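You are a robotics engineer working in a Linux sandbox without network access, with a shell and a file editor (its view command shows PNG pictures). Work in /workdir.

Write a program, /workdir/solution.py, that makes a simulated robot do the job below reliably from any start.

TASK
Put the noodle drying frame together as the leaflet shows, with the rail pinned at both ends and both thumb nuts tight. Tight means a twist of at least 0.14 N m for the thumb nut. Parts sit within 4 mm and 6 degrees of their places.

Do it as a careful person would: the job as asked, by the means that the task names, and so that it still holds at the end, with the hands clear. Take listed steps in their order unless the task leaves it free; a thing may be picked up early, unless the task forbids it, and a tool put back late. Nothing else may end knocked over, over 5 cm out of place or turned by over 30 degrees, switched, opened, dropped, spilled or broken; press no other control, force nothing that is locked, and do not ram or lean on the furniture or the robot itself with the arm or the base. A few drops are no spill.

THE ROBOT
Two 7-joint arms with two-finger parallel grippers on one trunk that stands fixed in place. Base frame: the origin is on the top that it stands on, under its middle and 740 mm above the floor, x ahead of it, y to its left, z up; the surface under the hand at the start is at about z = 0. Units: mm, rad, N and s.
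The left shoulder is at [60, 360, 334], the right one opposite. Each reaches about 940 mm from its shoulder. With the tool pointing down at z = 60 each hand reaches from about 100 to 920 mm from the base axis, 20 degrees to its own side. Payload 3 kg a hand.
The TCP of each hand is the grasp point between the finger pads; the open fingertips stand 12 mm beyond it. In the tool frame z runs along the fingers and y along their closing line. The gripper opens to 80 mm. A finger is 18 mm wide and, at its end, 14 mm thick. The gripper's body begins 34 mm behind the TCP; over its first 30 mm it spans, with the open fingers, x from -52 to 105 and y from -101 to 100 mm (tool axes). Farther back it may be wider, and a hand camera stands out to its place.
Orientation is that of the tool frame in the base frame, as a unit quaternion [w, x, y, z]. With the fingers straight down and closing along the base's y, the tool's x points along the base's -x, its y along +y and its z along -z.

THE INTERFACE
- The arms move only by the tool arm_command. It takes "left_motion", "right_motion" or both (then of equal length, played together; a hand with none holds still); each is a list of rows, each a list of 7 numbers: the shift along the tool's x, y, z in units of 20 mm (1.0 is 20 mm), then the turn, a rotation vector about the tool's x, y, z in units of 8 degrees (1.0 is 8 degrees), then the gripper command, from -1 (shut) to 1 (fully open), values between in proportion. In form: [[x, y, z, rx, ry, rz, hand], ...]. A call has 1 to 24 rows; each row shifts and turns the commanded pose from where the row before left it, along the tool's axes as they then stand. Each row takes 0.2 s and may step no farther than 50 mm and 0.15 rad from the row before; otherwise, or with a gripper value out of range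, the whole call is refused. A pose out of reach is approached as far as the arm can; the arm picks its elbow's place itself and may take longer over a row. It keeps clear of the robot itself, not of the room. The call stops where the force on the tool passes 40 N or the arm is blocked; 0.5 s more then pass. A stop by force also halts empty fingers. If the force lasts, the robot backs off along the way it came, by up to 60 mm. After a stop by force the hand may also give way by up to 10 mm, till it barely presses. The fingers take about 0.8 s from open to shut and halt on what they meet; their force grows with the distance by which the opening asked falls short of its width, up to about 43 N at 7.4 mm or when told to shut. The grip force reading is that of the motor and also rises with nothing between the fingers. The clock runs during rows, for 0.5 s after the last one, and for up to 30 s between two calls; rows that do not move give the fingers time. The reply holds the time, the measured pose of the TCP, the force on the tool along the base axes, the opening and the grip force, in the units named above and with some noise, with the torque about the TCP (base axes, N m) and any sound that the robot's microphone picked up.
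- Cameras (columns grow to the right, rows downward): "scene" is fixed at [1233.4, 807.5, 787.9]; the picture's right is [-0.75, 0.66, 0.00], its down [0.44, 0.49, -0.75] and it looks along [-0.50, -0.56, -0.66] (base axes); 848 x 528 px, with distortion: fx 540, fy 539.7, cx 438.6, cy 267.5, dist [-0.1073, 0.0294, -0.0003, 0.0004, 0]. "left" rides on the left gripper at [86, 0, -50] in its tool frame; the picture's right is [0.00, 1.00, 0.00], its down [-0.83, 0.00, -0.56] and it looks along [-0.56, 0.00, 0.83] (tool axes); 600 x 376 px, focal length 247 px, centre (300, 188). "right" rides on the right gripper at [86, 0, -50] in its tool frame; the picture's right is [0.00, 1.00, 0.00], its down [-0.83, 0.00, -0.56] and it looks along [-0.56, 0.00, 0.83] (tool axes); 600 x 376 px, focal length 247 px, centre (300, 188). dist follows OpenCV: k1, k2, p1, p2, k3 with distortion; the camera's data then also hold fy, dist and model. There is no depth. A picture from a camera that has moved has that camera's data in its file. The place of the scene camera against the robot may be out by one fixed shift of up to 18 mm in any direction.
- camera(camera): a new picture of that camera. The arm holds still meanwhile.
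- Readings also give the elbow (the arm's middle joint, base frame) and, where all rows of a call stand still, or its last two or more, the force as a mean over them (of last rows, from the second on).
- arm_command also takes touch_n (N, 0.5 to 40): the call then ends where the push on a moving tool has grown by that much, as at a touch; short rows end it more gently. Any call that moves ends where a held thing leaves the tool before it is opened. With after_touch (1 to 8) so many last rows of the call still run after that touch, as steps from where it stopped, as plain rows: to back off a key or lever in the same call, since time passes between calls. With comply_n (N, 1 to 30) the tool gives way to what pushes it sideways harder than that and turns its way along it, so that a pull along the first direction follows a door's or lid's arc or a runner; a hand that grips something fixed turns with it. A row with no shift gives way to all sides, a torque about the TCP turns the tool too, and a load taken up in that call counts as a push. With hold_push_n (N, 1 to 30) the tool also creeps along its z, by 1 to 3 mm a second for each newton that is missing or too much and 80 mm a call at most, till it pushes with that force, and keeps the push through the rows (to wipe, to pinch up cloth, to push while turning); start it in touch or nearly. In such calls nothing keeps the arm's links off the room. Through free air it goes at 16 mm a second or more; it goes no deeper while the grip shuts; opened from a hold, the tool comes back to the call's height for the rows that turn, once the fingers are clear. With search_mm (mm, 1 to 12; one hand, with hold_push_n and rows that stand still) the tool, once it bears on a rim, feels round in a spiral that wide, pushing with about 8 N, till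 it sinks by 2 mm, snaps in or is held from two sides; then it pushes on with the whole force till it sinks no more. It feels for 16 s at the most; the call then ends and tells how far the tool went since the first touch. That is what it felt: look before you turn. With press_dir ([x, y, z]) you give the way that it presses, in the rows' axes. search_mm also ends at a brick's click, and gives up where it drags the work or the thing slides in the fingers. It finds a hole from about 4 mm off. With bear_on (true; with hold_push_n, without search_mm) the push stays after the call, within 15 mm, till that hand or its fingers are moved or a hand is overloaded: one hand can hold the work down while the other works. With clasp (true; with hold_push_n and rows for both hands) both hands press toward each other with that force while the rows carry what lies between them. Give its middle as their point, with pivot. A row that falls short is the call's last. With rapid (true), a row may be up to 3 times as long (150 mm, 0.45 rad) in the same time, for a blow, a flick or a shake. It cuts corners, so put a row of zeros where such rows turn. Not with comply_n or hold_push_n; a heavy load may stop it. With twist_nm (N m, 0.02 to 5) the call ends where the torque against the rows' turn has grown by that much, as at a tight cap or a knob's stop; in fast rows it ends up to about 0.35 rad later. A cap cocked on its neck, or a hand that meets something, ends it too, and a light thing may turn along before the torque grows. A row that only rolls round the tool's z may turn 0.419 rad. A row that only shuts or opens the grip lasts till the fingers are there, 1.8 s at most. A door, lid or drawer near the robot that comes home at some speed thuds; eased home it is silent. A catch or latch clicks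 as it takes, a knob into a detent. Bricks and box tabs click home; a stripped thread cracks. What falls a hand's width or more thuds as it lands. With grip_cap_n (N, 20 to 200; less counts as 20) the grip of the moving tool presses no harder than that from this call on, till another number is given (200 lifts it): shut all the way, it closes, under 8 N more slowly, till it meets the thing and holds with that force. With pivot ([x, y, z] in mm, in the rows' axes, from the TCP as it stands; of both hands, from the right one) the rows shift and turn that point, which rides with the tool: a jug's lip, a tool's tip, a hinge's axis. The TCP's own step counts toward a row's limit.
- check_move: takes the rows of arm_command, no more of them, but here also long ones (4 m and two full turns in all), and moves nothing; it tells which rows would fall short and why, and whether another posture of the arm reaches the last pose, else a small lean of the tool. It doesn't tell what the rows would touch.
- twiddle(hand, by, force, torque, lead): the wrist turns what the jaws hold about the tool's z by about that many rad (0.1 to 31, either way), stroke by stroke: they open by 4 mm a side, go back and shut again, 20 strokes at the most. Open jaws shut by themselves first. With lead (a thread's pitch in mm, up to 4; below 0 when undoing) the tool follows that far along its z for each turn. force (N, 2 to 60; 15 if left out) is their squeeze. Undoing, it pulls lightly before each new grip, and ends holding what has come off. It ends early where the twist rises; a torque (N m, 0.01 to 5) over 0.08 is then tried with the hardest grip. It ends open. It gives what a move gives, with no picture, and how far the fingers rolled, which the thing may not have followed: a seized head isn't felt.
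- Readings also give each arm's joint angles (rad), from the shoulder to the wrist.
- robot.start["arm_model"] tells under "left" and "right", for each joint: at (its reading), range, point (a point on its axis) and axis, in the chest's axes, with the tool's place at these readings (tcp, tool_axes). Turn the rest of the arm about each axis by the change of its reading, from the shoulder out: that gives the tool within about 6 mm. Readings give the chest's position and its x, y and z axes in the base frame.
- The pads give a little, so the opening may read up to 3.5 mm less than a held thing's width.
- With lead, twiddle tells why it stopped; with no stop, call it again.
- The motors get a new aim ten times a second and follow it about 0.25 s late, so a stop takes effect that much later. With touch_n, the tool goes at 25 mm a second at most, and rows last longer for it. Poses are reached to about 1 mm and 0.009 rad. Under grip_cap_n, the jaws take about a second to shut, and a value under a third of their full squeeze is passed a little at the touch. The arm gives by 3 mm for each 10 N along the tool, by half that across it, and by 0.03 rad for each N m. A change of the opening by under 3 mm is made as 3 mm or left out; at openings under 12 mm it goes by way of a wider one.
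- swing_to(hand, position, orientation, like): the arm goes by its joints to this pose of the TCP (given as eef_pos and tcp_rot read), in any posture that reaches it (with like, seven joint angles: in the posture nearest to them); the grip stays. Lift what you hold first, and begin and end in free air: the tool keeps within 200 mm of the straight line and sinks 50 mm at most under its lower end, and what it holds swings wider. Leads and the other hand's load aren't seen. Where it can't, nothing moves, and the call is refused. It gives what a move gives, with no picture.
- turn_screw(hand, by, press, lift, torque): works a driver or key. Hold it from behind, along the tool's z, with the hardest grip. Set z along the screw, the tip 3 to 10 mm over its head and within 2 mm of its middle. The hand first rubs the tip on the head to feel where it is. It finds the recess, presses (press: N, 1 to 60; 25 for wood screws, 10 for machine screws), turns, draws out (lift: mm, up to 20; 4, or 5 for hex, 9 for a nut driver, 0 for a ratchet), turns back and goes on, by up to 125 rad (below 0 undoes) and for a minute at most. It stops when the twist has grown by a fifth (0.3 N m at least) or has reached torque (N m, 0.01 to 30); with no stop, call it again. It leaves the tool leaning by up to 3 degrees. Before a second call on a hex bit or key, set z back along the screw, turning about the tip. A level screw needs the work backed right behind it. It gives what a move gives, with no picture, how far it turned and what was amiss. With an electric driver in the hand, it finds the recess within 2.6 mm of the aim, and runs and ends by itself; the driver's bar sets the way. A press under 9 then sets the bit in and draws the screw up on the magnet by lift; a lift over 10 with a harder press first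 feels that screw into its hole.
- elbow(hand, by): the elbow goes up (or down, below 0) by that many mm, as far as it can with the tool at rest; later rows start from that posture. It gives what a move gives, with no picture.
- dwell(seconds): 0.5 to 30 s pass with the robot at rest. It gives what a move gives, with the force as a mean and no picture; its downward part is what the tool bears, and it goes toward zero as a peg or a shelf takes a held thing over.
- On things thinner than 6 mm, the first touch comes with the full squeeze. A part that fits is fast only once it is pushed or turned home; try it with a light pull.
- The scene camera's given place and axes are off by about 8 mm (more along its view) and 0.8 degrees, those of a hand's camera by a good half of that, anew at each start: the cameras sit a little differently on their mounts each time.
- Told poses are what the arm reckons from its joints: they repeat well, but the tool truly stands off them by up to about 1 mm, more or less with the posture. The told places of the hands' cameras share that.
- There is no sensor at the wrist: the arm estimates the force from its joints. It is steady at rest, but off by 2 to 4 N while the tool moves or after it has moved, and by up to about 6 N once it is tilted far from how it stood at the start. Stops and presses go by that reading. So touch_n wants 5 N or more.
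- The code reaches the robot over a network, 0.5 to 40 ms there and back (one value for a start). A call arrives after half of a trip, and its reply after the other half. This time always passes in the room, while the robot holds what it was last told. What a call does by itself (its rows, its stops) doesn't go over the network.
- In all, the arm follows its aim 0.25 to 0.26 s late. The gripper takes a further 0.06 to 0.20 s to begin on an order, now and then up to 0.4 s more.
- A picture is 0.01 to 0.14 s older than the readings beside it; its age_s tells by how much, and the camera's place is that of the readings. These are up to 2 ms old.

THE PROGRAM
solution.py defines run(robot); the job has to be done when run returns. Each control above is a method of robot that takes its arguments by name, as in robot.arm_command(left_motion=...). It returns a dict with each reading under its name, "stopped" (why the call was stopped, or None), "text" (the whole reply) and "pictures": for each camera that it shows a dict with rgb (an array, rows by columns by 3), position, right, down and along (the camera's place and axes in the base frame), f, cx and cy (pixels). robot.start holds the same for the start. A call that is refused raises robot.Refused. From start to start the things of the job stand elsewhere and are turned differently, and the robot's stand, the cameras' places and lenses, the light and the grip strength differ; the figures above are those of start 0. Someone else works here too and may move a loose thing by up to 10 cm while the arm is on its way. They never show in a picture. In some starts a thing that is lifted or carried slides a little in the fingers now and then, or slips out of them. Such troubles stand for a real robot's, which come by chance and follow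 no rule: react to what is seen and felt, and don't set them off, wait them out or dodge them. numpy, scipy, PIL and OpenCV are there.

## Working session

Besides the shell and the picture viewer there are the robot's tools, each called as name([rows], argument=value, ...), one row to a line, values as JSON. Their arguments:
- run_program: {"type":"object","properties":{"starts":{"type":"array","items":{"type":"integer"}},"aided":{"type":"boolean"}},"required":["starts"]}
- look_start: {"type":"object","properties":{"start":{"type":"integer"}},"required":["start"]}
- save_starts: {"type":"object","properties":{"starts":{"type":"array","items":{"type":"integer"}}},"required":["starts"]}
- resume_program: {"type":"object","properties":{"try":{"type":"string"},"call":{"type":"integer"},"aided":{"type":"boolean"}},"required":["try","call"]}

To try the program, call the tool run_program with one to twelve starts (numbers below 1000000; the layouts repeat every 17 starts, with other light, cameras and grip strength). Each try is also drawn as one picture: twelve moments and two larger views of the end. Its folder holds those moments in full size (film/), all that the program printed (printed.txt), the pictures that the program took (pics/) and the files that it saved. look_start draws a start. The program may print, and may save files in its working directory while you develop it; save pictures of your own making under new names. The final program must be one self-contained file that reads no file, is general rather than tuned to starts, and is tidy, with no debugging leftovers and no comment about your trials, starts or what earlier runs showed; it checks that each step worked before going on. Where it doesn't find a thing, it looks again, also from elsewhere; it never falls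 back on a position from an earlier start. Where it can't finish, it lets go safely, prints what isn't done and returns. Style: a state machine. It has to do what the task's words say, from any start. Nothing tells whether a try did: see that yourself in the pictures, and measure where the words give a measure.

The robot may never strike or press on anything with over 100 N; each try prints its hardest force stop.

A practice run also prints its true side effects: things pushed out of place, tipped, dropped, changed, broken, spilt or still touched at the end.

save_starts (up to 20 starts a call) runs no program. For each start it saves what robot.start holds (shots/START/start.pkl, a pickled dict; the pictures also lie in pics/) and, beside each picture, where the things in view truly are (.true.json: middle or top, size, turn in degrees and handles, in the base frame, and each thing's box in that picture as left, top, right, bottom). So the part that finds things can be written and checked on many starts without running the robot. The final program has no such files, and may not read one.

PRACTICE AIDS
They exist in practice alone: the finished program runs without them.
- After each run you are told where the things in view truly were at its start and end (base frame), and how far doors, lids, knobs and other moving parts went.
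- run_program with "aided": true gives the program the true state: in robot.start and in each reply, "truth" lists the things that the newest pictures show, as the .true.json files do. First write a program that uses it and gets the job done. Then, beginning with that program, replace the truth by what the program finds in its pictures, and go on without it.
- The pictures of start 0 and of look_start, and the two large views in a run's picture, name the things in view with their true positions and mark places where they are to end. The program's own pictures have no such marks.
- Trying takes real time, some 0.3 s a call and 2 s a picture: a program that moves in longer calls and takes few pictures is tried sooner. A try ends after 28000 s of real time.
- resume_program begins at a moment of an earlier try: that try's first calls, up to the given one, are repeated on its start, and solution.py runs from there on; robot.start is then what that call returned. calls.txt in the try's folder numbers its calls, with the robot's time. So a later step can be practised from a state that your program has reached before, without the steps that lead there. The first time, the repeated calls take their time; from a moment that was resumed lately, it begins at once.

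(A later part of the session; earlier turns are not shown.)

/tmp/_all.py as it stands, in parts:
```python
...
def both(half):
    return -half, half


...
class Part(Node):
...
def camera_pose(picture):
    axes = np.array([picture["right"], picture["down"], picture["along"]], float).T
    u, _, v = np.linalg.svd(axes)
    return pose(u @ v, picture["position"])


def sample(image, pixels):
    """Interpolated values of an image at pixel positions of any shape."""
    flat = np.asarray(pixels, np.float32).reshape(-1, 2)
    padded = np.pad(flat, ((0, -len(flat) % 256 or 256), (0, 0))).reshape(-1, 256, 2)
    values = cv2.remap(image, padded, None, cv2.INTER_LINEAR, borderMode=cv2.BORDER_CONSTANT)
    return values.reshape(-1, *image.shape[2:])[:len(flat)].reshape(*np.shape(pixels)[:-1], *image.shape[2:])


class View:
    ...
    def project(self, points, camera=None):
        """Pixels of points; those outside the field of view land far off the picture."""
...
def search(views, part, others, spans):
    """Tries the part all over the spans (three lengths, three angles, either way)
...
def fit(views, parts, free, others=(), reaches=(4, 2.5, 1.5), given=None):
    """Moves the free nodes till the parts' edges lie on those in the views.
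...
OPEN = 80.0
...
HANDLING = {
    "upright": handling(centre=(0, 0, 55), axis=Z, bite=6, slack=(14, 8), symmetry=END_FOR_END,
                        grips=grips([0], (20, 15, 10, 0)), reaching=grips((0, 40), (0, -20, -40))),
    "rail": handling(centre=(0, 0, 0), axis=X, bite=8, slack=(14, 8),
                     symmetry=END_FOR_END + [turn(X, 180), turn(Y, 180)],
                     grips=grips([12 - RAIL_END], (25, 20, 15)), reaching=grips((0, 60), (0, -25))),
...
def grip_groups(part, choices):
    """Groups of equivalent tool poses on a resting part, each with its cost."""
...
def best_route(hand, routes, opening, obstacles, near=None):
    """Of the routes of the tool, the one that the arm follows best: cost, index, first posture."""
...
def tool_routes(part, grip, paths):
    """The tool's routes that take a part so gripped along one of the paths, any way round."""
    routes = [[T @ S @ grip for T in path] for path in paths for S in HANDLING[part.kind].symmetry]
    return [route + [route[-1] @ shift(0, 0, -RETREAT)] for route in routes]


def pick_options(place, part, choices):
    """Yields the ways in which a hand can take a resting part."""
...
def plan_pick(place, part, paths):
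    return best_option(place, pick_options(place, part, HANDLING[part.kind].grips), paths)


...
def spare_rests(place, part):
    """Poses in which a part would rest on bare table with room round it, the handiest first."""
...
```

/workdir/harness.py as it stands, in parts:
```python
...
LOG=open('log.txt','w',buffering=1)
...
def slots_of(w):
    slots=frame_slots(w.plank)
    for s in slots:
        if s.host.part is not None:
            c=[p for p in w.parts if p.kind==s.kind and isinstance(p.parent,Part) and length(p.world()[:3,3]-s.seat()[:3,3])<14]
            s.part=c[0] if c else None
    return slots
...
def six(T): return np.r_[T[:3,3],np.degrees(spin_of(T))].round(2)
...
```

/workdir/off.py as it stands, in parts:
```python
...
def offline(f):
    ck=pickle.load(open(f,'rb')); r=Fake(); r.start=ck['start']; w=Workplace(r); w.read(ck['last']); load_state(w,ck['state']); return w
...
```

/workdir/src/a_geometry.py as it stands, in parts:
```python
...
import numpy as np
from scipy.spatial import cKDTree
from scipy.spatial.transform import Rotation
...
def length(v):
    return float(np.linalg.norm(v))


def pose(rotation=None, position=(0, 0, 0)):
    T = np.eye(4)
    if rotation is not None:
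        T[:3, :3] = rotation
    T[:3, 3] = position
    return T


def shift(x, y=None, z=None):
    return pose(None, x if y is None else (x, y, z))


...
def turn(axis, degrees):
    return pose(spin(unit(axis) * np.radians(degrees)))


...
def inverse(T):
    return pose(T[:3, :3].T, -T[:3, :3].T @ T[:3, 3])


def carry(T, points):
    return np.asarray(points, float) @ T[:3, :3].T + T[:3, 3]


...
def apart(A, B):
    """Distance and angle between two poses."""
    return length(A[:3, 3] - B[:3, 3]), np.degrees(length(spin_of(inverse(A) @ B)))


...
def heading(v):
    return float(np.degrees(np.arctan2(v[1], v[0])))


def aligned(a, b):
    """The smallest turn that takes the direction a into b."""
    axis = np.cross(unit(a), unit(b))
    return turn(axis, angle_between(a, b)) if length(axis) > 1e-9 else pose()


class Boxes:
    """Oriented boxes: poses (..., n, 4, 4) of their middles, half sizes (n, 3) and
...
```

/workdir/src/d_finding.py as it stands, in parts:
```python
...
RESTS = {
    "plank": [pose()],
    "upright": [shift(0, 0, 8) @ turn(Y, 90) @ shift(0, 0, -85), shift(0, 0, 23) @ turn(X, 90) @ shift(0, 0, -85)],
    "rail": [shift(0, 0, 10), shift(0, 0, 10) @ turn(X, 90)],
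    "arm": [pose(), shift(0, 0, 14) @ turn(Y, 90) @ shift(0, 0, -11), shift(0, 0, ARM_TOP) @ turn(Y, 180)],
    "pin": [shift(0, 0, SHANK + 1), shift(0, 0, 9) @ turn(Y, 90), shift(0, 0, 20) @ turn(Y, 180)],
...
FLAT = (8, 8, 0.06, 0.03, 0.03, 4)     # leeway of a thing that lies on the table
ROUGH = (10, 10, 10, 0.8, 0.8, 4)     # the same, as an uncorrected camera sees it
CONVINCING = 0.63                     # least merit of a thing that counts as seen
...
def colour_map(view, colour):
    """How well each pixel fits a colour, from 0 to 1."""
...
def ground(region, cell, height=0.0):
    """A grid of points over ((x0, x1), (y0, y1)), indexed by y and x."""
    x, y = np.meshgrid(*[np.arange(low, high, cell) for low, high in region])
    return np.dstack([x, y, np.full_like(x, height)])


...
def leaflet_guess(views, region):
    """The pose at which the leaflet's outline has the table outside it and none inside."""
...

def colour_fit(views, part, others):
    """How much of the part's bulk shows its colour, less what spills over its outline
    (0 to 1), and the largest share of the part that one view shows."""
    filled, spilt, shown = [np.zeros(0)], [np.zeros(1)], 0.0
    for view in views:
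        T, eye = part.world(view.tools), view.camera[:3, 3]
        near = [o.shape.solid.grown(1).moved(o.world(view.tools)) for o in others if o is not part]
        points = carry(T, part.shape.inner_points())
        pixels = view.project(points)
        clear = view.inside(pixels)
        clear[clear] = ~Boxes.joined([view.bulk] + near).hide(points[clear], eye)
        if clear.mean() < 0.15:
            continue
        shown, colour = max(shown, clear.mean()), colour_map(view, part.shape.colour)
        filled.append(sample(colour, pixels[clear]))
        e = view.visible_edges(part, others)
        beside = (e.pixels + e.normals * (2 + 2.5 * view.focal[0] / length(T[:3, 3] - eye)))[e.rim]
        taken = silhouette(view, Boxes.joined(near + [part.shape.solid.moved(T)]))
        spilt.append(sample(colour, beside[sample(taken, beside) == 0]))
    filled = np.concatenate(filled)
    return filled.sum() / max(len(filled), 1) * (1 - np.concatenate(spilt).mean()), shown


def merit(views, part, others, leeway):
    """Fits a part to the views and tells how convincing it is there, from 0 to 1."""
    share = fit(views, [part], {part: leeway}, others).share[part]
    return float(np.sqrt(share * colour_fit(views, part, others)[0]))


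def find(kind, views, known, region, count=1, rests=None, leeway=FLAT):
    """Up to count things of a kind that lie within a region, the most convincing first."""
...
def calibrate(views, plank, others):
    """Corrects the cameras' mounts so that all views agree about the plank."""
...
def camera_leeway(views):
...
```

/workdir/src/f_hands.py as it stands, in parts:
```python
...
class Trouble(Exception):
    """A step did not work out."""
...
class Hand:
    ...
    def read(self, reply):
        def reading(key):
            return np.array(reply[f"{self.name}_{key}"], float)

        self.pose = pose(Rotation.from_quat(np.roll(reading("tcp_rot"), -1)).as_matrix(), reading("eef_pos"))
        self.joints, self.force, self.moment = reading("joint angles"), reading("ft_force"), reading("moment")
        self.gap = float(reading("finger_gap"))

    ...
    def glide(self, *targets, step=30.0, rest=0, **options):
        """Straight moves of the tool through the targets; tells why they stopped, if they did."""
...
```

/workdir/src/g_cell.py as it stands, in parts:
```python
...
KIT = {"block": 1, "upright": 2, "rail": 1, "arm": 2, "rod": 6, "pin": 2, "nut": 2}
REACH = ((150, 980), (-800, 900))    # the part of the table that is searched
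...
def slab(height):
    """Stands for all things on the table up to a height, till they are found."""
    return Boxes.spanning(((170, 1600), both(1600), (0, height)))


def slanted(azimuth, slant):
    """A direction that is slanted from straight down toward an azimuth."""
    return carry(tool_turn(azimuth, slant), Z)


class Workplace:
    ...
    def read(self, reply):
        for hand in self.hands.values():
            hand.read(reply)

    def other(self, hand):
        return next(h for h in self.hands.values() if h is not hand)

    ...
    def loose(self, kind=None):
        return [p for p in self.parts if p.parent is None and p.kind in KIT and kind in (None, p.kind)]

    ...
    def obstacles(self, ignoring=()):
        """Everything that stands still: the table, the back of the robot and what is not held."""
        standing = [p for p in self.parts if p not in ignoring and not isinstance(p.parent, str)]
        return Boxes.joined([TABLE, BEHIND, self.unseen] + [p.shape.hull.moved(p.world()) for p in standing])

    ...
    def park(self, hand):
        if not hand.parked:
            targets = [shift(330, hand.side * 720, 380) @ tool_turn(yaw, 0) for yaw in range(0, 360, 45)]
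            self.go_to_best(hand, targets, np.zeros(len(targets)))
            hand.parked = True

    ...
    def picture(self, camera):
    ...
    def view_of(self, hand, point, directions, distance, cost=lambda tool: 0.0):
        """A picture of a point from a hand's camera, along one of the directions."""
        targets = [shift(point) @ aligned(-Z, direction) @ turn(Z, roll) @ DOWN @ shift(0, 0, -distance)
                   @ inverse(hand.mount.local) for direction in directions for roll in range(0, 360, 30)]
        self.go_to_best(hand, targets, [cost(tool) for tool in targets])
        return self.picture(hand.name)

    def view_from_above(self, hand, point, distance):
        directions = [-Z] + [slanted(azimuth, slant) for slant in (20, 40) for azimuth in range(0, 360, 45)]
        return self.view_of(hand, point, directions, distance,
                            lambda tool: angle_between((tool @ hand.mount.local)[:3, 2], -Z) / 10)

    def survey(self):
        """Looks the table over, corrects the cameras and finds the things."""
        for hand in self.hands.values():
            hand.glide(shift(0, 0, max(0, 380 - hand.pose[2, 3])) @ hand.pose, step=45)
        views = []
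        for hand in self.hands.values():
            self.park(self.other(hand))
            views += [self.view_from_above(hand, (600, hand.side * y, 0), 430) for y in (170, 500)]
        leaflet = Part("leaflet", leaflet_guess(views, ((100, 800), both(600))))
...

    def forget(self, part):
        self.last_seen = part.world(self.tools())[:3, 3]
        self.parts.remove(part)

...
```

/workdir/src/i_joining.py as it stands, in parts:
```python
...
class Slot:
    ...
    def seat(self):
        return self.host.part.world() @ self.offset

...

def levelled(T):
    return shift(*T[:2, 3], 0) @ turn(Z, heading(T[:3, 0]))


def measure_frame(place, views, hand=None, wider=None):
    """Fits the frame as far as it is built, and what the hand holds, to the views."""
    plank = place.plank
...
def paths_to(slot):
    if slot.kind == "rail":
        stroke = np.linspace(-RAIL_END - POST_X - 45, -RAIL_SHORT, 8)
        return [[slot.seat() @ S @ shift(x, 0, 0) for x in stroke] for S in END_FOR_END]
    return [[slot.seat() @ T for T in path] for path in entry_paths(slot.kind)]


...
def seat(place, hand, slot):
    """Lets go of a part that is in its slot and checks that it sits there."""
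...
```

```bash
cd /workdir && cat harness.py xj.py build.py go.sh sm.sh lg.sh off.py dev.py sv.py
```

```text
import pickle,time as _time
np.set_printoptions(precision=2,suppress=True,linewidth=200)
LOG=open('log.txt','w',buffering=1)
def log(*a): print(*a,file=LOG)
class Spy:
    def __init__(s,robot): s._r=robot; s.start=robot.start; s.Refused=robot.Refused; s.n=0; s.truth={}; s.time=0; s.last=robot.start; s.note(robot.start)
    def note(s,r):
        if r.get('truth'): s.lasttruth=r['truth']
    def __getattr__(s,k):
        f=getattr(s._r,k)
        def g(**a):
            try: r=f(**a)
            except s.Refused as e:
                log('REFUSED',k,e,np.round(a.get('position',0)),np.round(a.get('like',0),2),s.last.get(a.get('hand','left')+'_joint angles')); raise
            s.n+=1; s.note(r)
            if k=='camera':
                log(f'#{s.n} camera',a['camera']); s.pic=r['pictures'][a['camera']]
            else:
                s.last=r
                h=a.get('hand') or ('left' if 'left_motion' in a else 'right')
                ex={x:(np.round(y,2).tolist() if isinstance(y,(list,float)) else y) for x,y in a.items() if x not in('hand','position','orientation','like','left_motion','right_motion')}
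                if k=='arm_command': ex['rows']=len(a[h+'_motion'])
                if k=='swing_to': ex['dq']=round(float(np.abs(np.array(a['like'])-r[h+'_joint angles']).max()),3)
                log(f"#{s.n} t={r['time']:.1f} {k[:5]} {h[0]} {r[h+'_eef_pos']} F{r[h+'_ft_force']} gap {r[h+'_finger_gap']}",ex,('STOP '+r['stopped'].split('): ')[-1][:34]) if r['stopped'] else '')
                extra=[l for l in r['text'].split('\n') if l and not l.startswith(('left_','right_','time','chest','truth','stopped','left joints allow','right joints allow','stops so far'))]
                if extra: log('    ',' | '.join(extra)[:400])
            return r
        return g
def keep(view,name,**more):
    d=dict(rgb=view.rgb,focal=view.focal,centre=view.centre,dist=view.distortion,mount=view.mount.local,owner=view.mount.parent,tools={k:n.local for k,n in view.tools.items()},bulk=(view.bulk.poses,view.bulk.halves,view.bulk.radii),**more)
    pickle.dump(d,open(name+'.pkl','wb'))
import base64,zlib
_N=[0]
_oldpic=Workplace.picture
def _pic(self,camera):
    v=_oldpic(self,camera); _N[0]+=1; v.name=f'v{_N[0]:03d}{camera[0]}'; log('   =',v.name); VIEWS.append((v,self)); return v
VIEWS=[]
Workplace.picture=_pic
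def dump_state(w):
    idx={id(p):k for k,p in enumerate(w.parts)}
    return dict(parts=[(p.kind,p.local.copy(),idx.get(id(p.parent),p.parent if isinstance(p.parent,str) else None),{k:v for k,v in vars(p).items() if k not in('kind','local','parent','shape')}) for p in w.parts],
        hands={n:dict(mount=h.mount.local,told=h.told_mount,aim=h.aim,opening=h.opening,parked=h.parked,held=h.held_width,load=idx.get(id(h.load))) for n,h in w.hands.items()},scene=w.scene_mount.local,colours=w.table_colours,bare=np.packbits(w.bare_table))
def flush():
    for v,w in VIEWS: keep(v,v.name,state=dump_state(w))
    VIEWS.clear()
_oldcall=Hand.call
def _call(self,control,**a):
    flush(); return _oldcall(self,control,**a)
Hand.call=_call
def checkpoint(w,name,**more):
    r=w.robot; st={k:v for k,v in r.start.items() if k not in('pictures','truth','text')}
    st['pictures']={c:{k:v for k,v in p.items() if k!='rgb'} for c,p in r.start['pictures'].items()}
    pickle.dump(dict(state=dump_state(w),start=st,call=r.n,last={k:v for k,v in r.last.items() if k not in('pictures','truth','text')},**more),open(f'ck_{name}.pkl','wb')); log('CHECKPOINT',name,'call',r.n,'cpu',round(_time.process_time(),1))
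def load_state(w,s):
    w.parts=[Part(k,T) for k,T,_,_ in s['parts']]
    for p,(_,_,par,ex) in zip(w.parts,s['parts']): p.parent=w.parts[par] if isinstance(par,int) else par; vars(p).update(ex)
    for p in w.parts:
        if p.parent is not None and p.anchor is None: p.anchor=p.local if isinstance(p.parent,str) else shift(np.sign(p.local[0,3])*POST_X,0,PLANK_TOP)
    w.plank=next((p for p in w.parts if p.kind=='plank'),None)
    for n,d in s['hands'].items():
        h=w.hands[n]; h.mount.local,h.told_mount,h.aim,h.opening,h.parked=d['mount'],d['told'],d['aim'],d['opening'],d['parked']; h.held_width=d.get('held',0); h.load=None if d['load'] is None else w.parts[d['load']]
    w.scene_mount.local=s['scene']; w.table_colours=s['colours']; w.bare_table=np.unpackbits(s['bare'])[:w.bare_table.size].reshape(w.bare_table.shape)>0; w.unseen=Boxes()
def resumed(robot):
    ck=pickle.loads(zlib.decompress(base64.b64decode(CK))); robot.start=ck['start']; robot.n=ck['call']; robot.last=ck['last']
    w=Workplace(robot); w.read(ck['last']); load_state(w,ck['state']); _N[0]=ck['call']; return w,ck
def slots_of(w):
    slots=frame_slots(w.plank)
    for s in slots:
        if s.host.part is not None:
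            c=[p for p in w.parts if p.kind==s.kind and isinstance(p.parent,Part) and length(p.world()[:3,3]-s.seat()[:3,3])<14]
            s.part=c[0] if c else None
    return slots
def truths(robot,*names): return [(t['name'],t['centre'],{k:v for k,v in t.items() if k not in('name','centre','box','size')}) for t in getattr(robot,'lasttruth',[]) if any(n in t['name'] for n in names)]
def six(T): return np.r_[T[:3,3],np.degrees(spin_of(T))].round(2)
_oldread=Workplace.read
TRACK=[]
def _read(self,reply):
    _oldread(self,reply); TRACK.append((getattr(self.robot,'n',0),{n:(h.joints,h.gap) for n,h in self.hands.items()}))
    if 'leant' in reply.get('text','') or reply.get('stopped'):
        for n,h in self.hands.items():
            g=h.arm.link_bulk(h.joints).gaps(self.obstacles(),60)
            if g.min()<30: log('   near',n,h.joints.tolist(),g.round(0))
Workplace.read=_read
def run(robot):
    robot=Spy(robot)
    try:
        if CK:
            w,ck=resumed(robot); job=Job.__new__(Job); job.place=w; job.slots=slots_of(w); job.slot=job.plan=None; job.troubles=job.fetches=0; state=job.choose
        else: job=Job(robot); state=job.survey
        old=Job.choose; seen=[None]
        def choose(self):
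            n=sum(s.part is not None for s in self.slots)
            if n!=seen[0]:
                if seen[0] is not None or not CK: checkpoint(self.place,'%02d'%n)
                seen[0]=n
            if n>=STOP and n<15: return None
            return old(self)
        Job.choose=choose
        if CK: state=job.choose
        job.run(state)
    finally: flush()
"""build.py                       -> final solution.py
   build.py exp.py [ck_x.pkl]     -> solution.py = sources + dev harness + experiment files (+ embedded checkpoint)"""
import glob,sys,base64,zlib,pickle
src='\n\n'.join(open(f).read().rstrip('\n')+'\n' for f in sorted(glob.glob('/workdir/src/*.py')))
if len(sys.argv)>1:
    src+='\n\nCK=None\n'+open('/workdir/harness.py').read()
    for f in sys.argv[1:]:
        if f.endswith('.pkl'):
            src+='\nCK=%r\n'%base64.b64encode(zlib.compress(open(f,'rb').read())); print('resume at call',pickle.load(open(f,'rb'))['call'])
        else: src+='\n\n'+open(f).read()
compile(src,'solution.py','exec')
open('/workdir/solution.py','w').write(src); print(len(src.splitlines()),'lines')
#!/bin/bash
# go.sh STOP [ck.pkl] [PATIENCE]
cd /workdir; echo "STOP=$1; Job.PATIENCE=${3:-2}" > /tmp/stop.py; python3 build.py xj.py /tmp/stop.py ${2#-}
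#!/bin/bash
# sm.sh glob : short summary of runs
for d in /workdir/runs/$1; do echo "== $(basename $d) $(grep -c . $d/calls.txt) calls, last ck $(grep CHECKPOINT $d/log.txt | tail -1 | cut -d' ' -f2-)"; grep -n -e TROUBLE -e SLID -e "FRAME MOVED" -e REFUSED -e leant -e "STOP the arm" -e "entered [a-z]* True" -e sound -e thud $d/log.txt | sed -E 's/(left|right) joints allow a turn[^]]*\]( \| )?//; s, +, ,g' | cut -c1-${2:-170} | head -${3:-14}; done
#!/bin/bash
# lg.sh [run-substring] [tail n] [width]
d=$(ls -d /workdir/runs/*${1#-}* | tail -1); echo $d
grep -v -e " camera " $d/log.txt | sed -E 's/(left|right) joints allow a turn[^]]*\]( \| )?//' | sed -E "s,np.float64,,g; s, +, ,g; s,\[ ,[,g" | grep -v '^ *$' | cut -c1-${3:-230} | tail -${2:-40}
from dev import *
import time
_cwd=os.getcwd(); os.chdir('/tmp'); CK=None; exec(open('/workdir/harness.py').read()); os.chdir(_cwd); LOG=sys.stdout
class Fake: pass
def offline(f):
    ck=pickle.load(open(f,'rb')); r=Fake(); r.start=ck['start']; w=Workplace(r); w.read(ck['last']); load_state(w,ck['state']); return w
def why(hand,route,opening,obst):
    route=np.array(route); g=hand.arm.hand_bulk(opening).moved(route).gaps(obst,8)
    c,q=hand.arm.postures(route[None],obst,None,30); c2,q2=hand.arm.postures(route[None],Boxes(),None,30)
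    return 'gaps',g.min(1).round(1),'box',g.argmin(1),'cost',c.round(2),'free',c2.round(2)
import glob,os,pickle,json,sys
_src=''.join(open(f).read()+'\n\n' for f in sorted(glob.glob('/workdir/src/*.py')))
open('/tmp/_all.py','w').write(_src)
exec(compile(_src,'/tmp/_all.py','exec'))
np.set_printoptions(precision=2,suppress=True,linewidth=170)
def pk(f): return pickle.load(open(f,'rb'))['pic']
def load(i): return pickle.load(open(f'/workdir/shots/{i}/start.pkl','rb'))
def truth(i):
    d={}
    for c in ('scene','left','right'):
        for t in json.load(open(f'/workdir/shots/{i}/pics/000_{c}.true.json'))['things']:
            d[(t['name'],tuple(t['centre']))]=t
    return [d[k] for k in sorted(d)]
def draw(view,parts,sc=2,crop=None):
    im=cv2.resize(view.rgb,None,fx=sc,fy=sc,interpolation=cv2.INTER_CUBIC)
    for p in parts:
        m=view.match(p,parts,1.5)
        px=view.project(carry(p.world(view.tools),m.points))
        for q,e in zip(px,m.errors):
            cv2.circle(im,tuple(int(round(x)) for x in (q+.5)*sc-.5),1,(0,255,0) if abs(e)<.5 else (255,255,0) if abs(e)<1 else (255,0,255),-1)
    if crop: im=im[crop[1]*sc:crop[3]*sc,crop[0]*sc:crop[2]*sc]
    return im
def save(ims,out='/workdir/v/a.png',cols=2):
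    h=max(i.shape[0] for i in ims); w=max(i.shape[1] for i in ims)
    ims=[np.pad(i,((0,h-i.shape[0]+2),(0,w-i.shape[1]+2),(0,0))) for i in ims]
    while len(ims)%cols: ims.append(ims[0]*0)
    cv2.imwrite(out,np.vstack([np.hstack(ims[k:k+cols]) for k in range(0,len(ims),cols)])[...,::-1])
def face(view,T,o,eu,ev,u0,u1,v0,v1,s=10,grid=5):
    us=(np.arange(u0*s,u1*s)+0.)/s; vs=np.arange(v0*s,v1*s)/s
    V,U=np.meshgrid(vs,us,indexing='ij')
    P=carry(T,np.array(o,float)+U[...,None]*np.array(eu,float)+V[...,None]*np.array(ev,float))
    im=cv2.remap(view.rgb,view.project(P).astype('f4'),None,cv2.INTER_CUBIC)
    ov=im.copy(); gu=range(int(np.ceil(u0/grid))*grid,int(u1),grid); gv=range(int(np.ceil(v0/grid))*grid,int(v1),grid)
    for u in gu: ov[:,int((u-u0)*s)]=(0,255,255)
    for v in gv: ov[int((v-v0)*s)]=(0,255,255)
    im=cv2.addWeighted(im,.7,ov,.3,0)
    for u in gu: cv2.putText(im,str(u),(int((u-u0)*s)+1,10),0,.35,(255,255,255),1)
    for v in gv: cv2.putText(im,str(v),(0,int((v-v0)*s)-1),0,.35,(255,255,255),1)
    return im
def kept(f,mounts=None):
    d=pickle.load(open(f,'rb')); mounts={} if mounts is None else mounts
    m=mounts.setdefault(d['owner'],Node(d['mount'],d['owner']))
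    v=View(dict(rgb=d['rgb'],f=d['focal'][0],fy=d['focal'][1],cx=d['centre'][0]+.5,cy=d['centre'][1]+.5,dist=d['dist']),m,{k:Node(T) for k,T in d['tools'].items()},Boxes(*d['bulk']))
    v.name=os.path.basename(f)[:-4]; v.extra=d; return v
def fitin(im,w=540):
    return cv2.resize(im,(w,int(w*im.shape[0]/im.shape[1])),interpolation=cv2.INTER_AREA)
def stateparts(s):
    P=[Part(k,T) for k,T,_,_ in s['parts']]
    for p,(_,_,par,ex) in zip(P,s['parts']): p.parent=P[par] if isinstance(par,int) else par
    return P
def withstate(f):
    v=kept(f); s=v.extra['state']; v.table_colour=s['colours'].get(v.mount.parent or 'scene'); return v,stateparts(s)
"""sv.py run cols width names... : overlay of the saved state on saved views (name! = no overlay)"""
from dev import *
d=sorted(glob.glob('/workdir/runs/*'+sys.argv[1]+'*'))[-1] if sys.argv[1]!='-' else sorted(glob.glob('/workdir/runs/*'))[-1]
ims=[]
for n in sys.argv[4:]:
    crop=None
    if ':' in n: n,c=n.split(':'); crop=[int(x) for x in c.split(',')]
    f=glob.glob(f'{d}/v{int(n.rstrip("!")):03d}?.pkl')[0]; v,P=withstate(f)
    im=draw(v,[] if n.endswith('!') else [p for p in P if p.kind!='leaflet'],4 if crop else 2,crop); im=fitin(im,int(sys.argv[3])); cv2.putText(im,v.name,(3,14),0,.5,(255,255,0),1); ims.append(im)
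save(ims,cols=int(sys.argv[2])); print('ok',d)
```

```bash
cd /workdir && ls runs | tail -8; ls runs/024_start6 | grep -v '^v[0-9]' | tr '\n' ' '; echo; cat runs/024_start6/printed.txt | head; grep -n -e look -e centre runs/024_start6/log.txt | sed -E "s,np.float64,,g; s, +, ,g; s,\[ ,[,g" | cut -c1-260 | head -50
```

```text
022_start2
023_start2
024_start0
024_start1
024_start3
024_start4
024_start5
024_start6
calls.txt ck_00.pkl ck_01.pkl ck_02.pkl ck_03.pkl ck_04.pkl ck_05.pkl ck_06.pkl ck_07.pkl ck_08.pkl ck_09.pkl ck_10.pkl ck_11.pkl ck_12.pkl ck_13.pkl ck_14.pkl ck_15.pkl film film.png log.txt pics printed.txt solution.py 
The frame is together.
239: look {'plank': 0.99, 'upright': 0.9, 'rail': 0.89} rail [-161.01 1.29 3.31 -0.08 -0.61 0.06] inhand [-124.05 -0.18 65.01 -0.19 -155.02 -0.13] plank [645.13 165.12 0.19 0. 0. 97.24]
248: look {'plank': 0.99, 'upright': 0.89, 'rail': 0.91} rail [-144.27 0.61 0.84 -0.15 -0.21 -0.05] inhand [-123.98 -0.33 65.05 -0.12 -155.02 -0.12] plank [645.05 165.19 0.04 0.01 -0. 97.25]
257: look {'plank': 0.99, 'upright': 0.9, 'rail': 0.89} rail [-130.44 1.25 0.56 -0.13 -0.24 -0.03] inhand [-124.02 -0.29 65.01 -0.13 -155.03 -0.13] plank [645.1 165.15 0.13 0. 0. 97.25]
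266: look {'plank': 0.99, 'upright': 0.9, 'rail': 0.88} rail [-144.75 0.85 1.26 -0.14 -0.23 -0.04] inhand [-124. -0.28 65.04 -0.15 -155.02 -0.12] plank [645.2 165.09 0.24 0. 0. 97.26]
275: look {'plank': 0.99, 'upright': 0.89, 'rail': 0.88} rail [-130.93 0.64 0.84 -0.14 -0.24 0.01] inhand [-124. -0.18 65.01 -0.18 -155.02 -0.11] plank [645.23 165.08 0.32 -0. 0.01 97.27]
284: look {'plank': 0.99, 'upright': 0.91, 'rail': 0.88} rail [-113.53 0.62 0.44 -0.12 -0.22 -0.07] inhand [-123.98 -0.33 65.09 -0.09 -155.01 -0.12] plank [645.15 165.1 0.21 -0. 0. 97.26]
293: look {'plank': 0.99, 'upright': 0.9, 'rail': 0.86} rail [-70.67 0.22 1.04 -0.13 -0.08 -0.14] inhand [-123.86 -0.46 65.37 -0.05 -154.88 -0.14] plank [644.96 165.21 -0.26 0.02 -0.01 97.29]
302: look {'plank': 0.99, 'upright': 0.9, 'rail': 0.85} rail [-20.33 0.57 0.61 -0.16 -0.06 -0.16] inhand [-124.08 -0.47 65.51 -0.08 -154.87 -0.17] plank [645.14 165.07 -0.15 0.02 -0.02 97.35]
312: look {'plank': 0.99, 'upright': 0.9, 'rail': 0.94} rail [37.08 0.38 0.27 -0.05 0.26 -0.08] inhand [-126.96 -0.7 66.04 -0.2 -154.56 0.02] plank [645.16 165.11 -0.34 0.02 -0.03 97.38]
321: look {'plank': 0.99, 'upright': 0.92, 'rail': 0.88} rail [88.19 0.81 2.66 -0.16 -0.31 -0.06] inhand [-127.2 -0.72 66.15 -0.16 -154.58 -0.01] plank [645.24 164.84 -0.52 0.03 -0.04 97.4 ]
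330: look {'plank': 0.99, 'upright': 0.93, 'rail': 0.94} rail [99.99 0.15 4.26 -0.07 -0.71 -0.17] inhand [-127.37 -0.88 65.36 -0.09 -154.89 -0.01] plank [645.27 164.86 -0.46 0.02 -0.03 97.39]
339: look {'plank': 0.98, 'upright': 0.91, 'rail': 0.89} rail [88.06 1.12 3.49 -0.05 -0.55 -0.02] inhand [-127.65 -0.95 65.02 -0.03 -154.91 -0.02] plank [645.12 164.95 -0.55 0.03 -0.03 97.37]
348: look {'plank': 0.99, 'upright': 0.93, 'rail': 0.95} rail [100.79 0.91 5.56 -0.1 -0.99 -0.04] inhand [-127.89 -0.92 64.29 -0.06 -155.25 -0.03] plank [645.13 164.92 -0.57 0.02 -0.03 97.38]
357: look {'plank': 0.99, 'upright': 0.93, 'rail': 0.9} rail [88.15 0.45 4.13 -0.12 -0.7 -0.21] inhand [-128.38 -0.88 63.58 -0.05 -155.4 -0.05] plank [645.26 164.78 -0.45 0.02 -0.03 97.41]
366: look {'plank': 0.99, 'upright': 0.93, 'rail': 0.93} rail [100.3 0.46 5.49 -0.07 -0.92 -0.12] inhand [-128.46 -0.83 63.02 -0.05 -155.63 -0.03] plank [645.05 165.18 -0.55 0.01 -0.03 97.41]
375: look {'plank': 0.88, 'upright': 0.3, 'rail': 0.92} rail [112.42 -0.45 6.27 -0.07 -1.16 -0.15] inhand [-129.17 -0.83 61.76 -0.09 -156.41 -0.05] plank [644.71 168.83 -0.36 0.01 -0.02 97.31]
384: look {'plank': 0.99, 'upright': 0.9, 'rail': 0.88} rail [87.33 1.31 2.54 -0.05 -0.43 0.06] inhand [-129.13 -0.87 61.67 -0.1 -156.47 0.01] plank [644.48 169.55 -0.45 0. -0.02 97.28]
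393: look {'plank': 0.99, 'upright': 0.88, 'rail': 0.87} rail [100.62 0.47 3.31 -0.11 -0.46 -0.17] inhand [-129.22 -0.79 61.39 -0.13 -156.58 -0.01] plank [644.64 169.39 -0.57 0.01 -0.02 97.33]
402: look {'plank': 0.99, 'upright': 0.9, 'rail': 0.87} rail [88. 0.95 3.15 -0.08 -0.57 -0.06] inhand [-129.47 -0.88 61.14 -0.08 -156.7 -0. ] plank [644.65 169.29 -0.45 0.01 -0.02 97.32]
411: look {'plank': 0.99, 'upright': 0.9, 'rail': 0.93} rail [100.58 0.42 4.1 -0.11 -0.64 -0.19] inhand [-129.44 -0.87 60.86 -0.09 -156.8 -0.02] plank [644.52 169.24 -0.83 0.01 -0.03 97.31]
420: look {'plank': 0.99, 'upright': 0.9, 'rail': 0.87} rail [88. 0.54 2.88 -0.1 -0.49 -0.18] inhand [-129.71 -0.8 60.56 -0.09 -156.94 -0.02] plank [644.61 169.24 -0.59 0.01 -0.03 97.35]
429: look {'plank': 0.98, 'upright': 0.91, 'rail': 0.89} rail [100.08 0.31 4.69 -0.17 -0.83 -0.19] inhand [-130.01 -0.87 59.49 -0.06 -157.36 -0.03] plank [644.44 169.46 -0.65 0. -0.01 97.32]
438: look {'plank': 0.86, 'upright': 0.32, 'rail': 0.86} rail [112.42 0.47 5.05 -0.17 -0.93 -0.17] inhand [-130.77 -0.96 58.04 -0. -158.05 -0.05] plank [643.83 173.01 -0.47 -0.01 -0.02 97.4 ]
448: look {'plank': 0.99, 'upright': 0.93, 'rail': 0.87} rail [84.63 0.81 6.94 -0.18 -1.93 -0.11] inhand [-129.4 -1.03 55.88 -0.05 -159.36 -0.05] plank [643.89 173.4 -0.25 0.02 -0.03 97.27]
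457: look {'plank': 0.99, 'upright': 0.92, 'rail': 0.89} rail [100.78 1.35 3.94 -0.26 -0.94 -0.02] inhand [-129.99 -1.05 54.88 0. -159.81 -0.05] plank [643.95 173.56 -0.25 0.02 -0.02 97.3 ]
466: look {'plank': 0.99, 'upright': 0.91, 'rail': 0.8} rail [87.49 2.09 5.31 -0.12 -1.31 -0.02] inhand [-130.23 -1.01 52.43 -0.06 -160.77 -0.04] plank [644. 173.47 -0.48 0.02 -0.03 97.33]
475: look {'plank': 0.99, 'upright': 0.88, 'rail': 0.8} rail [100.35 0.5 3.76 -0.08 -0.92 -0.16] inhand [-130.75 -1.13 51.91 0.08 -161.05 -0.07] plank [643.74 173.67 -0.46 0.01 -0.02 97.33]
484: look {'plank': 0.98, 'upright': 0.9, 'rail': 0.81} rail [87.44 0.14 3.96 -0.19 -1.03 -0.42] inhand [-130.8 -1.09 50.5 0.02 -161.56 -0.06] plank [643.73 173.75 -0.5 0. -0.02 97.35]
493: look {'plank': 0.99, 'upright': 0.9, 'rail': 0.78} rail [100.47 0.5 3.72 -0.19 -0.93 -0.2 ] inhand [-131.39 -1.17 49.66 0.13 -162.03 -0.05] plank [643.77 173.71 -0.24 -0.01 -0.01 97.34]
502: look {'plank': 0.89, 'upright': 0.27, 'rail': 0.82} rail [110.02 1. 3.48 -0.15 -0.88 -0.02] inhand [-131.75 -0.95 47.91 -0.02 -162.69 -0.08] plank [642.28 179.05 -0.34 -0. -0.02 97.39]
511: look {'plank': 0.99, 'upright': 0.9, 'rail': 0.8} rail [86.16 2.1 1.63 0.11 -0.16 -0.03] inhand [-131.6 -0.99 47.61 -0.03 -162.78 -0.1 ] plank [642.21 179.59 -0.69 0. -0.01 97.38]
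520: look {'plank': 0.99, 'upright': 0.9, 'rail': 0.83} rail [101.71 1.46 0.46 0.08 0.06 -0.14] inhand [-131.78 -1.17 48.54 0.12 -162.47 -0.1 ] plank [642.21 179.62 -0.5 -0.01 -0.01 97.36]
529: look {'plank': 0.99, 'upright': 0.9, 'rail': 0.8} rail [86.76 2.31 1.14 0.11 0.06 -0.07] inhand [-131.49 -0.91 48.12 -0.07 -162.56 -0.08] plank [642.37 179.6 -0.74 0.01 -0.02 97.42]
538: look {'plank': 0.99, 'upright': 0.88, 'rail': 0.83} rail [101.78 1.16 0.11 0.1 0.08 -0.2 ] inhand [-131.8 -1.23 48.54 0.18 -162.47 -0.11] plank [642.22 179.58 -0.45 -0. -0.01 97.36]
547: look {'plank': 0.99, 'upright': 0.89, 'rail': 0.81} rail [87.01 1.77 0.4 0.1 0.23 -0.05] inhand [-131.33 -1.07 48.53 0.03 -162.39 -0.1 ] plank [642.27 179.63 -0.55 0.01 -0.02 97.38]
556: look {'plank': 0.99, 'upright': 0.89, 'rail': 0.83} rail [101.8 1.59 -0.54 0.12 0.24 -0.13] inhand [-131.71 -1.04 48.77 0.07 -162.37 -0.1 ] plank [642.34 179.52 -0.62 0.01 -0.02 97.39]
565: look {'plank': 0.99, 'upright': 0.86, 'rail': 0.85} rail [118. 2.76 0.44 0.03 0.07 0.07] inhand [-131.06 -1.05 49.18 0.06 -162.13 -0.07] plank [642.34 179.47 -0.57 0.01 -0.03 97.4 ]
578: centre 24.694960013956287 {'plank': 0.99, 'upright': 0.91, 'rail': 0.84} [-24.69 0.84 98.2 -0.18 0.07 -0.18] [array([-115.78, 0.15, 28.22, -0.1 , 0.58, -0.81]), array([115.49, 0.22, 28.18, -0.02, 0.17, -0.27])] [('frame plank', [642.0, 179.0, 14.0], {'yaw
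595: centre 0.776294830324767 {'plank': 0.99, 'upright': 0.9, 'rail': 0.86} [-0.78 0.65 98. -0.29 -0.01 -0.27] [array([-115.83, 0.2 , 28.1 , -0.08, 0.51, -0.83]), array([115.65, 0.08, 28.16, 0.03, 0.11, -0.34])] [('frame plank', [642.0, 179.0, 14.0], {'yaw': 9
```

```bash
cd /workdir && for s in 4 5 6; do echo == $s; grep -e "inspect arm" -e "inspect upright" -e "inspect rod" -e "inspect nut" runs/024_start$s/log.txt | sed -E "s,np.float64,,g; s, +, ,g; s,\[ ,[,g" | cut -c1-120; done; head -c 1500 runs/024_start6/calls.txt; grep -e "entered" -e "^home" runs/024_start6/log.txt | sed -E "s, +, ,g" | head -40
```

```text
== 4
 inspect upright [0.27 0.14 0.07 -0.07 0.21 0.98] 0.95 66 [0.94 0.54]
 inspect upright [-0.23 -0.05 0.16 0.01 -0.31 -1.2 ] 0.9 70 [0.88 0.72]
 inspect arm [0.22 -0.13 0.04 0.08 -0.86 0.38] 0.89 232 [0.98 0.72]
 inspect arm [0.15 -0.02 0.18 0.11 0.32 -0.43] 0.87 182 [0.98 0.72]
 inspect nut [-0.12 0.04 0.57 -0.05 -0.03 -0. ] 0.96 54 [0.97 0.62]
 inspect nut [-0.01 0.01 0.79 0. -0.02 -0. ] 0.81 25 [0.99 0.6 ]
 inspect rod [1.92 -0.12 1.14 0. -0.03 -0.03] 0.95 271 [1. 1.]
 inspect rod [-5.19 -0. 1.53 -0. -0.16 -0.07] 0.87 279 [0.99 1. ]
 inspect rod [-4.38 0.08 1.02 0. 0. -0.03] 0.92 269 [0.99 1. ]
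 inspect rod [-1.98 0.48 0.89 0. 0.13 0.02] 0.92 245 [0.99 1. ]
 inspect rod [-2.1 0.27 1. 0. 0.03 -0. ] 0.91 237 [1. 1.]
 inspect rod [-0.19 0.5 1. 0. 0.06 -0. ] 0.92 217 [1. 1.]
== 5
 inspect upright [0.07 -0.03 0.05 -0.14 0.15 -0.65] 0.97 67 [0.82 0.67]
 inspect upright [-0.09 0. 0.09 -0.17 -0.36 -0.72] 0.94 53 [0.85 0.68]
 inspect arm [0.17 0.05 0.02 0.01 -0.92 -0.61] 0.91 220 [0.95 0.71]
 inspect arm [-0.02 -0.05 0.09 0.05 0.84 -0.47] 0.86 191 [0.96 0.72]
 inspect nut [-0.03 -0.01 1.12 0.01 -0. -0. ] 0.94 40 [0.99 0.64]
 inspect nut [-0.04 0.02 0.64 -0.01 -0.03 -0. ] 0.84 27 [0.99 0.66]
 inspect rod [3.6 -0.17 1.2 -0. -0.03 0.04] 0.92 265 [0.96 1. ]
 inspect rod [2.54 -0.16 0.94 -0. -0. 0. ] 0.93 260 [0.98 1. ]
 inspect rod [2.34 0.33 0.68 0. 0.01 -0.02] 0.95 237 [0.98 1. ]
 inspect rod [2.11 0.73 0.61 0. 0.03 0.06] 0.94 244 [1. 1.]
 inspect rod [1.82 0.92 0.34 0. 0.08 0.09] 0.93 264 [0.97 1. ]
 inspect rod [1.77 0.8 0.72 0. 0. 0.03] 0.85 224 [0.97 1. ]
== 6
 inspect upright [0.04 0.1 0.2 -0.18 0.33 -0.79] 0.94 81 [0.92 0.68]
 inspect upright [-0.14 0.22 0.03 -0.05 -0.06 -0.82] 0.89 67 [0.71 0.68]
 inspect arm [0.24 -0.08 0.18 0.19 -1.03 0.12] 0.88 242 [0.96 0.74]
 inspect arm [-0.33 0.11 0.05 0.05 0.62 -0.73] 0.91 231 [0.95 0.74]
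 inspect nut [-0.07 0.05 0.64 -0.06 -0.05 0. ] 0.89 51 [0.97 0.63]
 inspect nut [0.11 -0.05 0.29 0.02 0.08 0. ] 0.91 32 [0.97 0.61]
 inspect rod [-1.11 0.15 1.02 -0. 0.12 0.03] 0.95 256 [0.97 1. ]
 inspect rod [-4.09 0.12 1.18 -0. 0.11 0.05] 0.92 259 [0.99 1. ]
 inspect rod [5.4 0.48 1.29 -0. 0.13 0.01] 0.94 240 [0.99 1. ]
 inspect rod [-0.11 0.92 1.18 0. 0.17 -0.11] 0.95 239 [0.99 1. ]
 inspect rod [1.94 1.07 1.49 0. 0.08 -0.11] 0.95 265 [0.99 1. ]
 inspect rod [3.34 1.04 1.62 0. 0.11 -0.08] 0.94 264 [0.99 1. ]
1 1.0 s arm_command
2 1.9 s arm_command
3 5.0 s swing_to
4 6.8 s swing_to
5 6.8 s camera
6 9.2 s swing_to
7 9.2 s camera
8 11.0 s swing_to
9 14.1 s swing_to
10 14.2 s camera
11 15.7 s swing_to
12 15.7 s camera
13 20.2 s swing_to
14 20.2 s camera
15 23.2 s swing_to
16 23.2 s camera
17 26.9 s swing_to
18 26.9 s camera
19 29.6 s swing_to
20 32.1 s swing_to
21 32.1 s camera
22 34.9 s swing_to
23 34.9 s camera
24 38.1 s swing_to
25 38.1 s camera
26 40.1 s swing_to
27 40.1 s camera
28 56.4 s swing_to
29 58.1 s swing_to
30 59.1 s arm_command
31 61.1 s swing_to
32 63.7 s swing_to
33 63.8 s camera
34 63.8 s camera
35 66.6 s arm_command
36 68.3 s arm_command
37 69.7 s arm_command
38 71.0 s arm_command
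39 73.2 s swing_to
40 73.2 s camera
41 74.6 s arm_command
42 75.9 s arm_command
43 77.0 s arm_command
44 78.5 s arm_command
45 82.8 s swing_to
46 83.8 s arm_command
47 85.6 s swing_to
48 88.2 s swing_to
49 88.2 s camera
50 88.2 s camera
51 91.0 s arm_command
52 92.8 s arm_command
53 93.9 s arm_command
54 95.2 s arm_command
55 97.6 s swing_to
56 99.8 s swing_to
57 99.9 s camera
58 101.2 s arm_command
59 102.5 s arm_command
60 103.7 s arm_command
61 105.2 s arm_command
62 110.0 s arm_command
63 111.2 s swing_to
64 112.5 s swing_to
65 112.5 s camera
66 112.5 s camera
67 114.6 s arm_command
68 116.3 s arm_command
69 117.6 s arm_command
70 118.9 s arm_command
71 118.9 s camera
72 121.0 s swing_to
73 122.9 s swing_to
74 122.9 s camera
75 124.7 s arm_command
76 129.4 s arm_command
77 130.9 s armentered upright None [ 1.2 -1.6 16.3] [2.3 1.1 2. ]
home [ 1.2 -1.5 0.1] [0.7 0. 2.7]
entered upright None [ 1.1 -1.8 15.8] [ 0. -3.2 -1. ]
home [ 0.9 -1.3 0.3] [-0.1 -1.7 1.4]
entered pin None [ 0.2 0.2 24.8] [ 0.7 1.1 -1.7]
home [ 0.2 -0.3 -0.3] [-0.4 0.5 3. ]
entered pin None [-0.1 -0.3 25.1] [-0.8 -0.4 0.3]
home [ 0.2 -0.2 0.7] [ 0.1 -0.5 2.5]
entered arm None [ 0.5 0.9 11.2] [ 1.9 -2.3 -1.3]
home [0.2 0.5 0.7] [ 0.4 -1.5 1.9]
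entered arm None [-0.8 0.6 11.8] [2.5 0.9 1.7]
home [-0.6 -0. 1.1] [ 2.7 -0.4 7. ]
entered nut None [ 0.1 -0.3 10.4] [-0.6 -1. -0.1]
home [-0. -0.4 6.7] [ 0. -0.9 3.6]
entered nut None [-0.2 -0.1 10.2] [ 0.3 -0.1 -2. ]
home [-0.1 -0.4 7.2] [-1.8 -0.9 3.4]
entered rod None [-0.4 -0.2 5.3] [-1.4 -0.4 1. ]
home [-0.4 0. -0.1] [0.1 0.5 1.5]
entered rod None [ 0.3 -0. 5.3] [-0.4 1.5 2.5]
home [0.3 0.1 0.4] [1.4 2. 3.9]
entered rod None [ 0.3 -0.1 4.3] [ 0.8 -0.4 -0.1]
home [ 0.2 -0.6 0.7] [-0.1 -0.9 4.2]
entered rod None [-0. -0.7 5. ] [ 0.3 -1.3 0.2]
home [-0.2 -0.6 1.2] [ 0.2 -2.2 4.2]
entered rod None [ 0.1 -0.4 5.5] [ 0.5 -0.1 1. ]
home [-0.5 -0.1 0.8] [0. 0.6 3. ]
entered rod None [ 0.6 -0. 5.5] [0.8 0.2 0.6]
home [ 0.6 -0.2 0.3] [0.9 1. 2.1]
```

```bash
cd /workdir && cp -r src /tmp/src_before_ctx6 && python3 - <<'EOF'
import re
def sub(f,a,b,n=1):
    s=open(f).read(); assert s.count(a)>=1,(f,a); assert n!=1 or s.count(a)==1,(f,a,s.count(a)); open(f,'w').write(s.replace(a,b))
sub('src/a_geometry.py',"from scipy.spatial import cKDTree","from scipy.optimize import linear_sum_assignment\nfrom scipy.spatial import cKDTree")
sub('src/f_hands.py','self.gap = float(reading("finger_gap"))','self.gap = float(np.clip(reading("finger_gap"), 0, OPEN))')

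# ---- survey
s=open('src/g_cell.py').read()
a=s.index("    def survey(self):"); b=s.index("    def forget(self, part):")
s=s[:a]+'''    def overview(self, attempt):
        """Pictures of the whole table from high up, from other places at each attempt."""
        for hand in self.hands.values():
            hand.glide(shift(0, 0, max(0, 380 - hand.pose[2, 3])) @ hand.pose, step=45)
        for hand in self.hands.values():
            self.park(hand)
        views = [self.picture("scene")]
        middle = (far_edge(views[0]) - 295) * X + carry(turn(Z, 140 * attempt), 70 * X) * (attempt > 0)
        for hand in self.hands.values():
            self.park(self.other(hand))
            views += [self.view_from_above(hand, middle + hand.side * y * Y, 430) for y in (170, 500)]
        return views

    def views_round(self, point):
        """Three close pictures of a point from each hand, with the hand turned differently."""
        views, directions = [], [slanted(azimuth, 28) for azimuth in range(0, 360, 45)]
        for hand in reversed(self.hands.values()):
            self.park(self.other(hand))
            turns = [hand.pose]
            for _ in range(3):
                views.append(self.view_of(hand, point, directions, 270,
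                                          lambda tool: sum(max(0, 80 - apart(tool, t)[1]) for t in turns) / 15))
                turns.append(hand.pose)
        return views

    def survey(self, attempt):
        """Looks the table over, corrects the cameras and finds the things."""
        self.parts, self.unseen = [], slab(270)
        self.scene_mount.local = camera_pose(self.robot.start["pictures"]["scene"])
        for hand in self.hands.values():
            hand.mount.local = hand.told_mount
        wide = self.overview(attempt)
        leaflet = find_leaflet(wide)
        planks = [p for view in wide[1:] for p in find("plank", [view], [], REACH, leeway=ROUGH)]
        if not (leaflet and planks):
            raise Trouble("the plank and the leaflet are not both in view")
        plank = Part("plank", levelled(max(planks, key=lambda p: p.score).local))
        self.parts, self.unseen = [leaflet], slab(60)
        views = wide + self.views_round(plank.local[:3, 3])
        agreeing = calibrate(views, plank, [leaflet])
        if any(sum(v.mount is hand.mount for v in agreeing) < 3 for hand in self.hands.values()):
            raise Trouble("the cameras do not agree about the plank")
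        fit(views, [leaflet], {leaflet: FLAT}, [plank], (10, 6, 3, 1.5))
        self.parts, self.plank = [leaflet, plank], plank
        for kind in KIT:
            self.parts += find(kind, wide, self.parts, REACH, KIT[kind], RESTS[kind][:2 if kind == "pin" else 1])
        things = self.parts[1:]
        result = fit(views, things, {**dict.fromkeys(things, FLAT), **camera_leeway(views)}, self.parts)
        print('SURVEY',len(agreeing),{p.kind:round(float(x),2) for p,x in result.share.items()},len(things),file=LOG)
        if result.share[plank] < 0.85:
            raise Trouble("the plank has not stayed where it was")
        for view in wide:
            self.bare_table |= sample(colour_map(view, "table"), view.project(ground(REACH, 4))) > 0.5
        self.unseen = Boxes()

    def check_loose(self, views, near=None):
        """Follows up the loose things that the views show and forgets those that are gone."""
        gone = []
        for part in self.loose():
            before = part.local
            if near is not None and length(before[:2, 3] - near[:2]) > 330 or colour_fit(views, part, self.parts)[1] < 0.45:
                continue
            there = merit(views, part, self.parts, (2, 2, 0.3, 0.1, 0.1, 1.5)) > 0.5
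            part.local = before
            if not there:
                search(views, part, self.parts, (7, 7, 0, 0, 0, 3))
                if merit(views, part, self.parts, FLAT) < CONVINCING:
                    gone.append(part)
                print('LOOSE',part.kind,six(before),six(part.local),part in gone,file=LOG)
        for part in gone:
            self.forget(part)
        return gone

'''+s[b:]
s=s.replace('''def slanted(azimuth, slant):''','''def far_edge(view):
    """How far ahead the table ends."""
    points = ground(REACH, 8)
    return np.percentile(points[sample(colour_map(view, "table"), view.project(points)) > 0.5, 0], 99)


def slanted(azimuth, slant):''')
open('src/g_cell.py','w').write(s)

sub('src/d_finding.py','''def colour_fit(views, part, others):''','''def find_leaflet(views):
    """The leaflet, if its outline is borne out by one of the views."""
    guess = leaflet_guess(views, ((100, 800), both(600)))
    for view in views:
        seen = Part("leaflet", guess)
        search([view], seen, [], (16, 16, 10, 0, 0, 2))
        result = fit([view], [seen], {seen: ROUGH})
        if result.share[seen] > 0.8 and result.amount[seen] > 35:
            return Part("leaflet", guess)
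    return None


def colour_fit(views, part, others):''')
sub('src/i_joining.py','''def levelled(T):
    return shift(*T[:2, 3], 0) @ turn(Z, heading(T[:3, 0]))


''','')
sub('src/a_geometry.py','''def aligned(a, b):''','''def levelled(T):
    """The pose set flat on the table."""
    return shift(*T[:2, 3], 0) @ turn(Z, heading(T[:3, 0]))


def aligned(a, b):''')
EOF
cat > t_.py <<'EOF'
from off import *
import time
for s in (3,):
    w=offline(f'runs/024_start{s}/ck_08.pkl'); slots=slots_of(w)
    print(six(w.plank.local),[(p.kind,p.local[:3,3].round()) for p in w.parts if p.kind in('nut','leaflet') and p.parent is None])
    sl=[x for x in slots if x.kind=='nut']
    print([(x.seat()[:3,3].round(),x.part is not None) for x in sl])
    n=w.loose('nut')[0]
    for x in sl:
        t=time.time(); p=plan_pick(w,n,paths_to(x)); print(p and (p.hand.name,p.cost),time.time()-t)
        for h in w.hands.values():
            grip=inverse(n.local)@next(grip_groups(n,[(0,0)]))[1][0]
            print(h.name,best_route(h,tool_routes(n,grip,paths_to(x)),30,w.obstacles([n]))[0])
    print([(o.hand.name,round(o.cost,1)) for o in pick_options(w,n,HANDLING['nut'].grips+HANDLING['nut'].reaching)])
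    print([r[:2,3].round() for r in spare_rests(w,n)])
EOF
python3 t_.py
```

```text
[563.39 115.15   0.5    0.     0.    85.31] [('leaflet', array([428.,  52.,   0.])), ('nut', array([ 690., -512.,    0.]))]
[(array([554.,  -0., 221.]), True), (array([574., 233., 221.]), False)]
('right', np.float64(0.2607956021921025)) 0.2125720977783203
left 0.18382948634606655
right 0.1704440142593498
None 0.2740960121154785
left 0.10085554892387295
right inf
[('right', np.float64(0.0)), ('right', np.float64(0.3)), ('right', np.float64(0.7)), ('right', np.float64(1.0)), ('right', np.float64(1.3)), ('right', np.float64(1.6))]
[array([ 690., -512.]), array([ 618., -512.]), array([ 546., -512.]), array([ 762., -512.]), array([ 546., -440.]), array([ 474., -512.]), array([ 618., -440.]), array([ 690., -440.]), array([ 474., -440.]), array([ 402., -512.]), array([690., -80.]), array([546., 388.]), array([ 402., -440.]), array([690., 100.]), array([546., 460.]), array([726., 208.]), array([690., 496.]), array([726.,  28.]), array([618., 496.]), array([546., 532.]), array([762., -44.]), array([ 438., -224.]), array([690., 568.]), array([618., 568.])]
```

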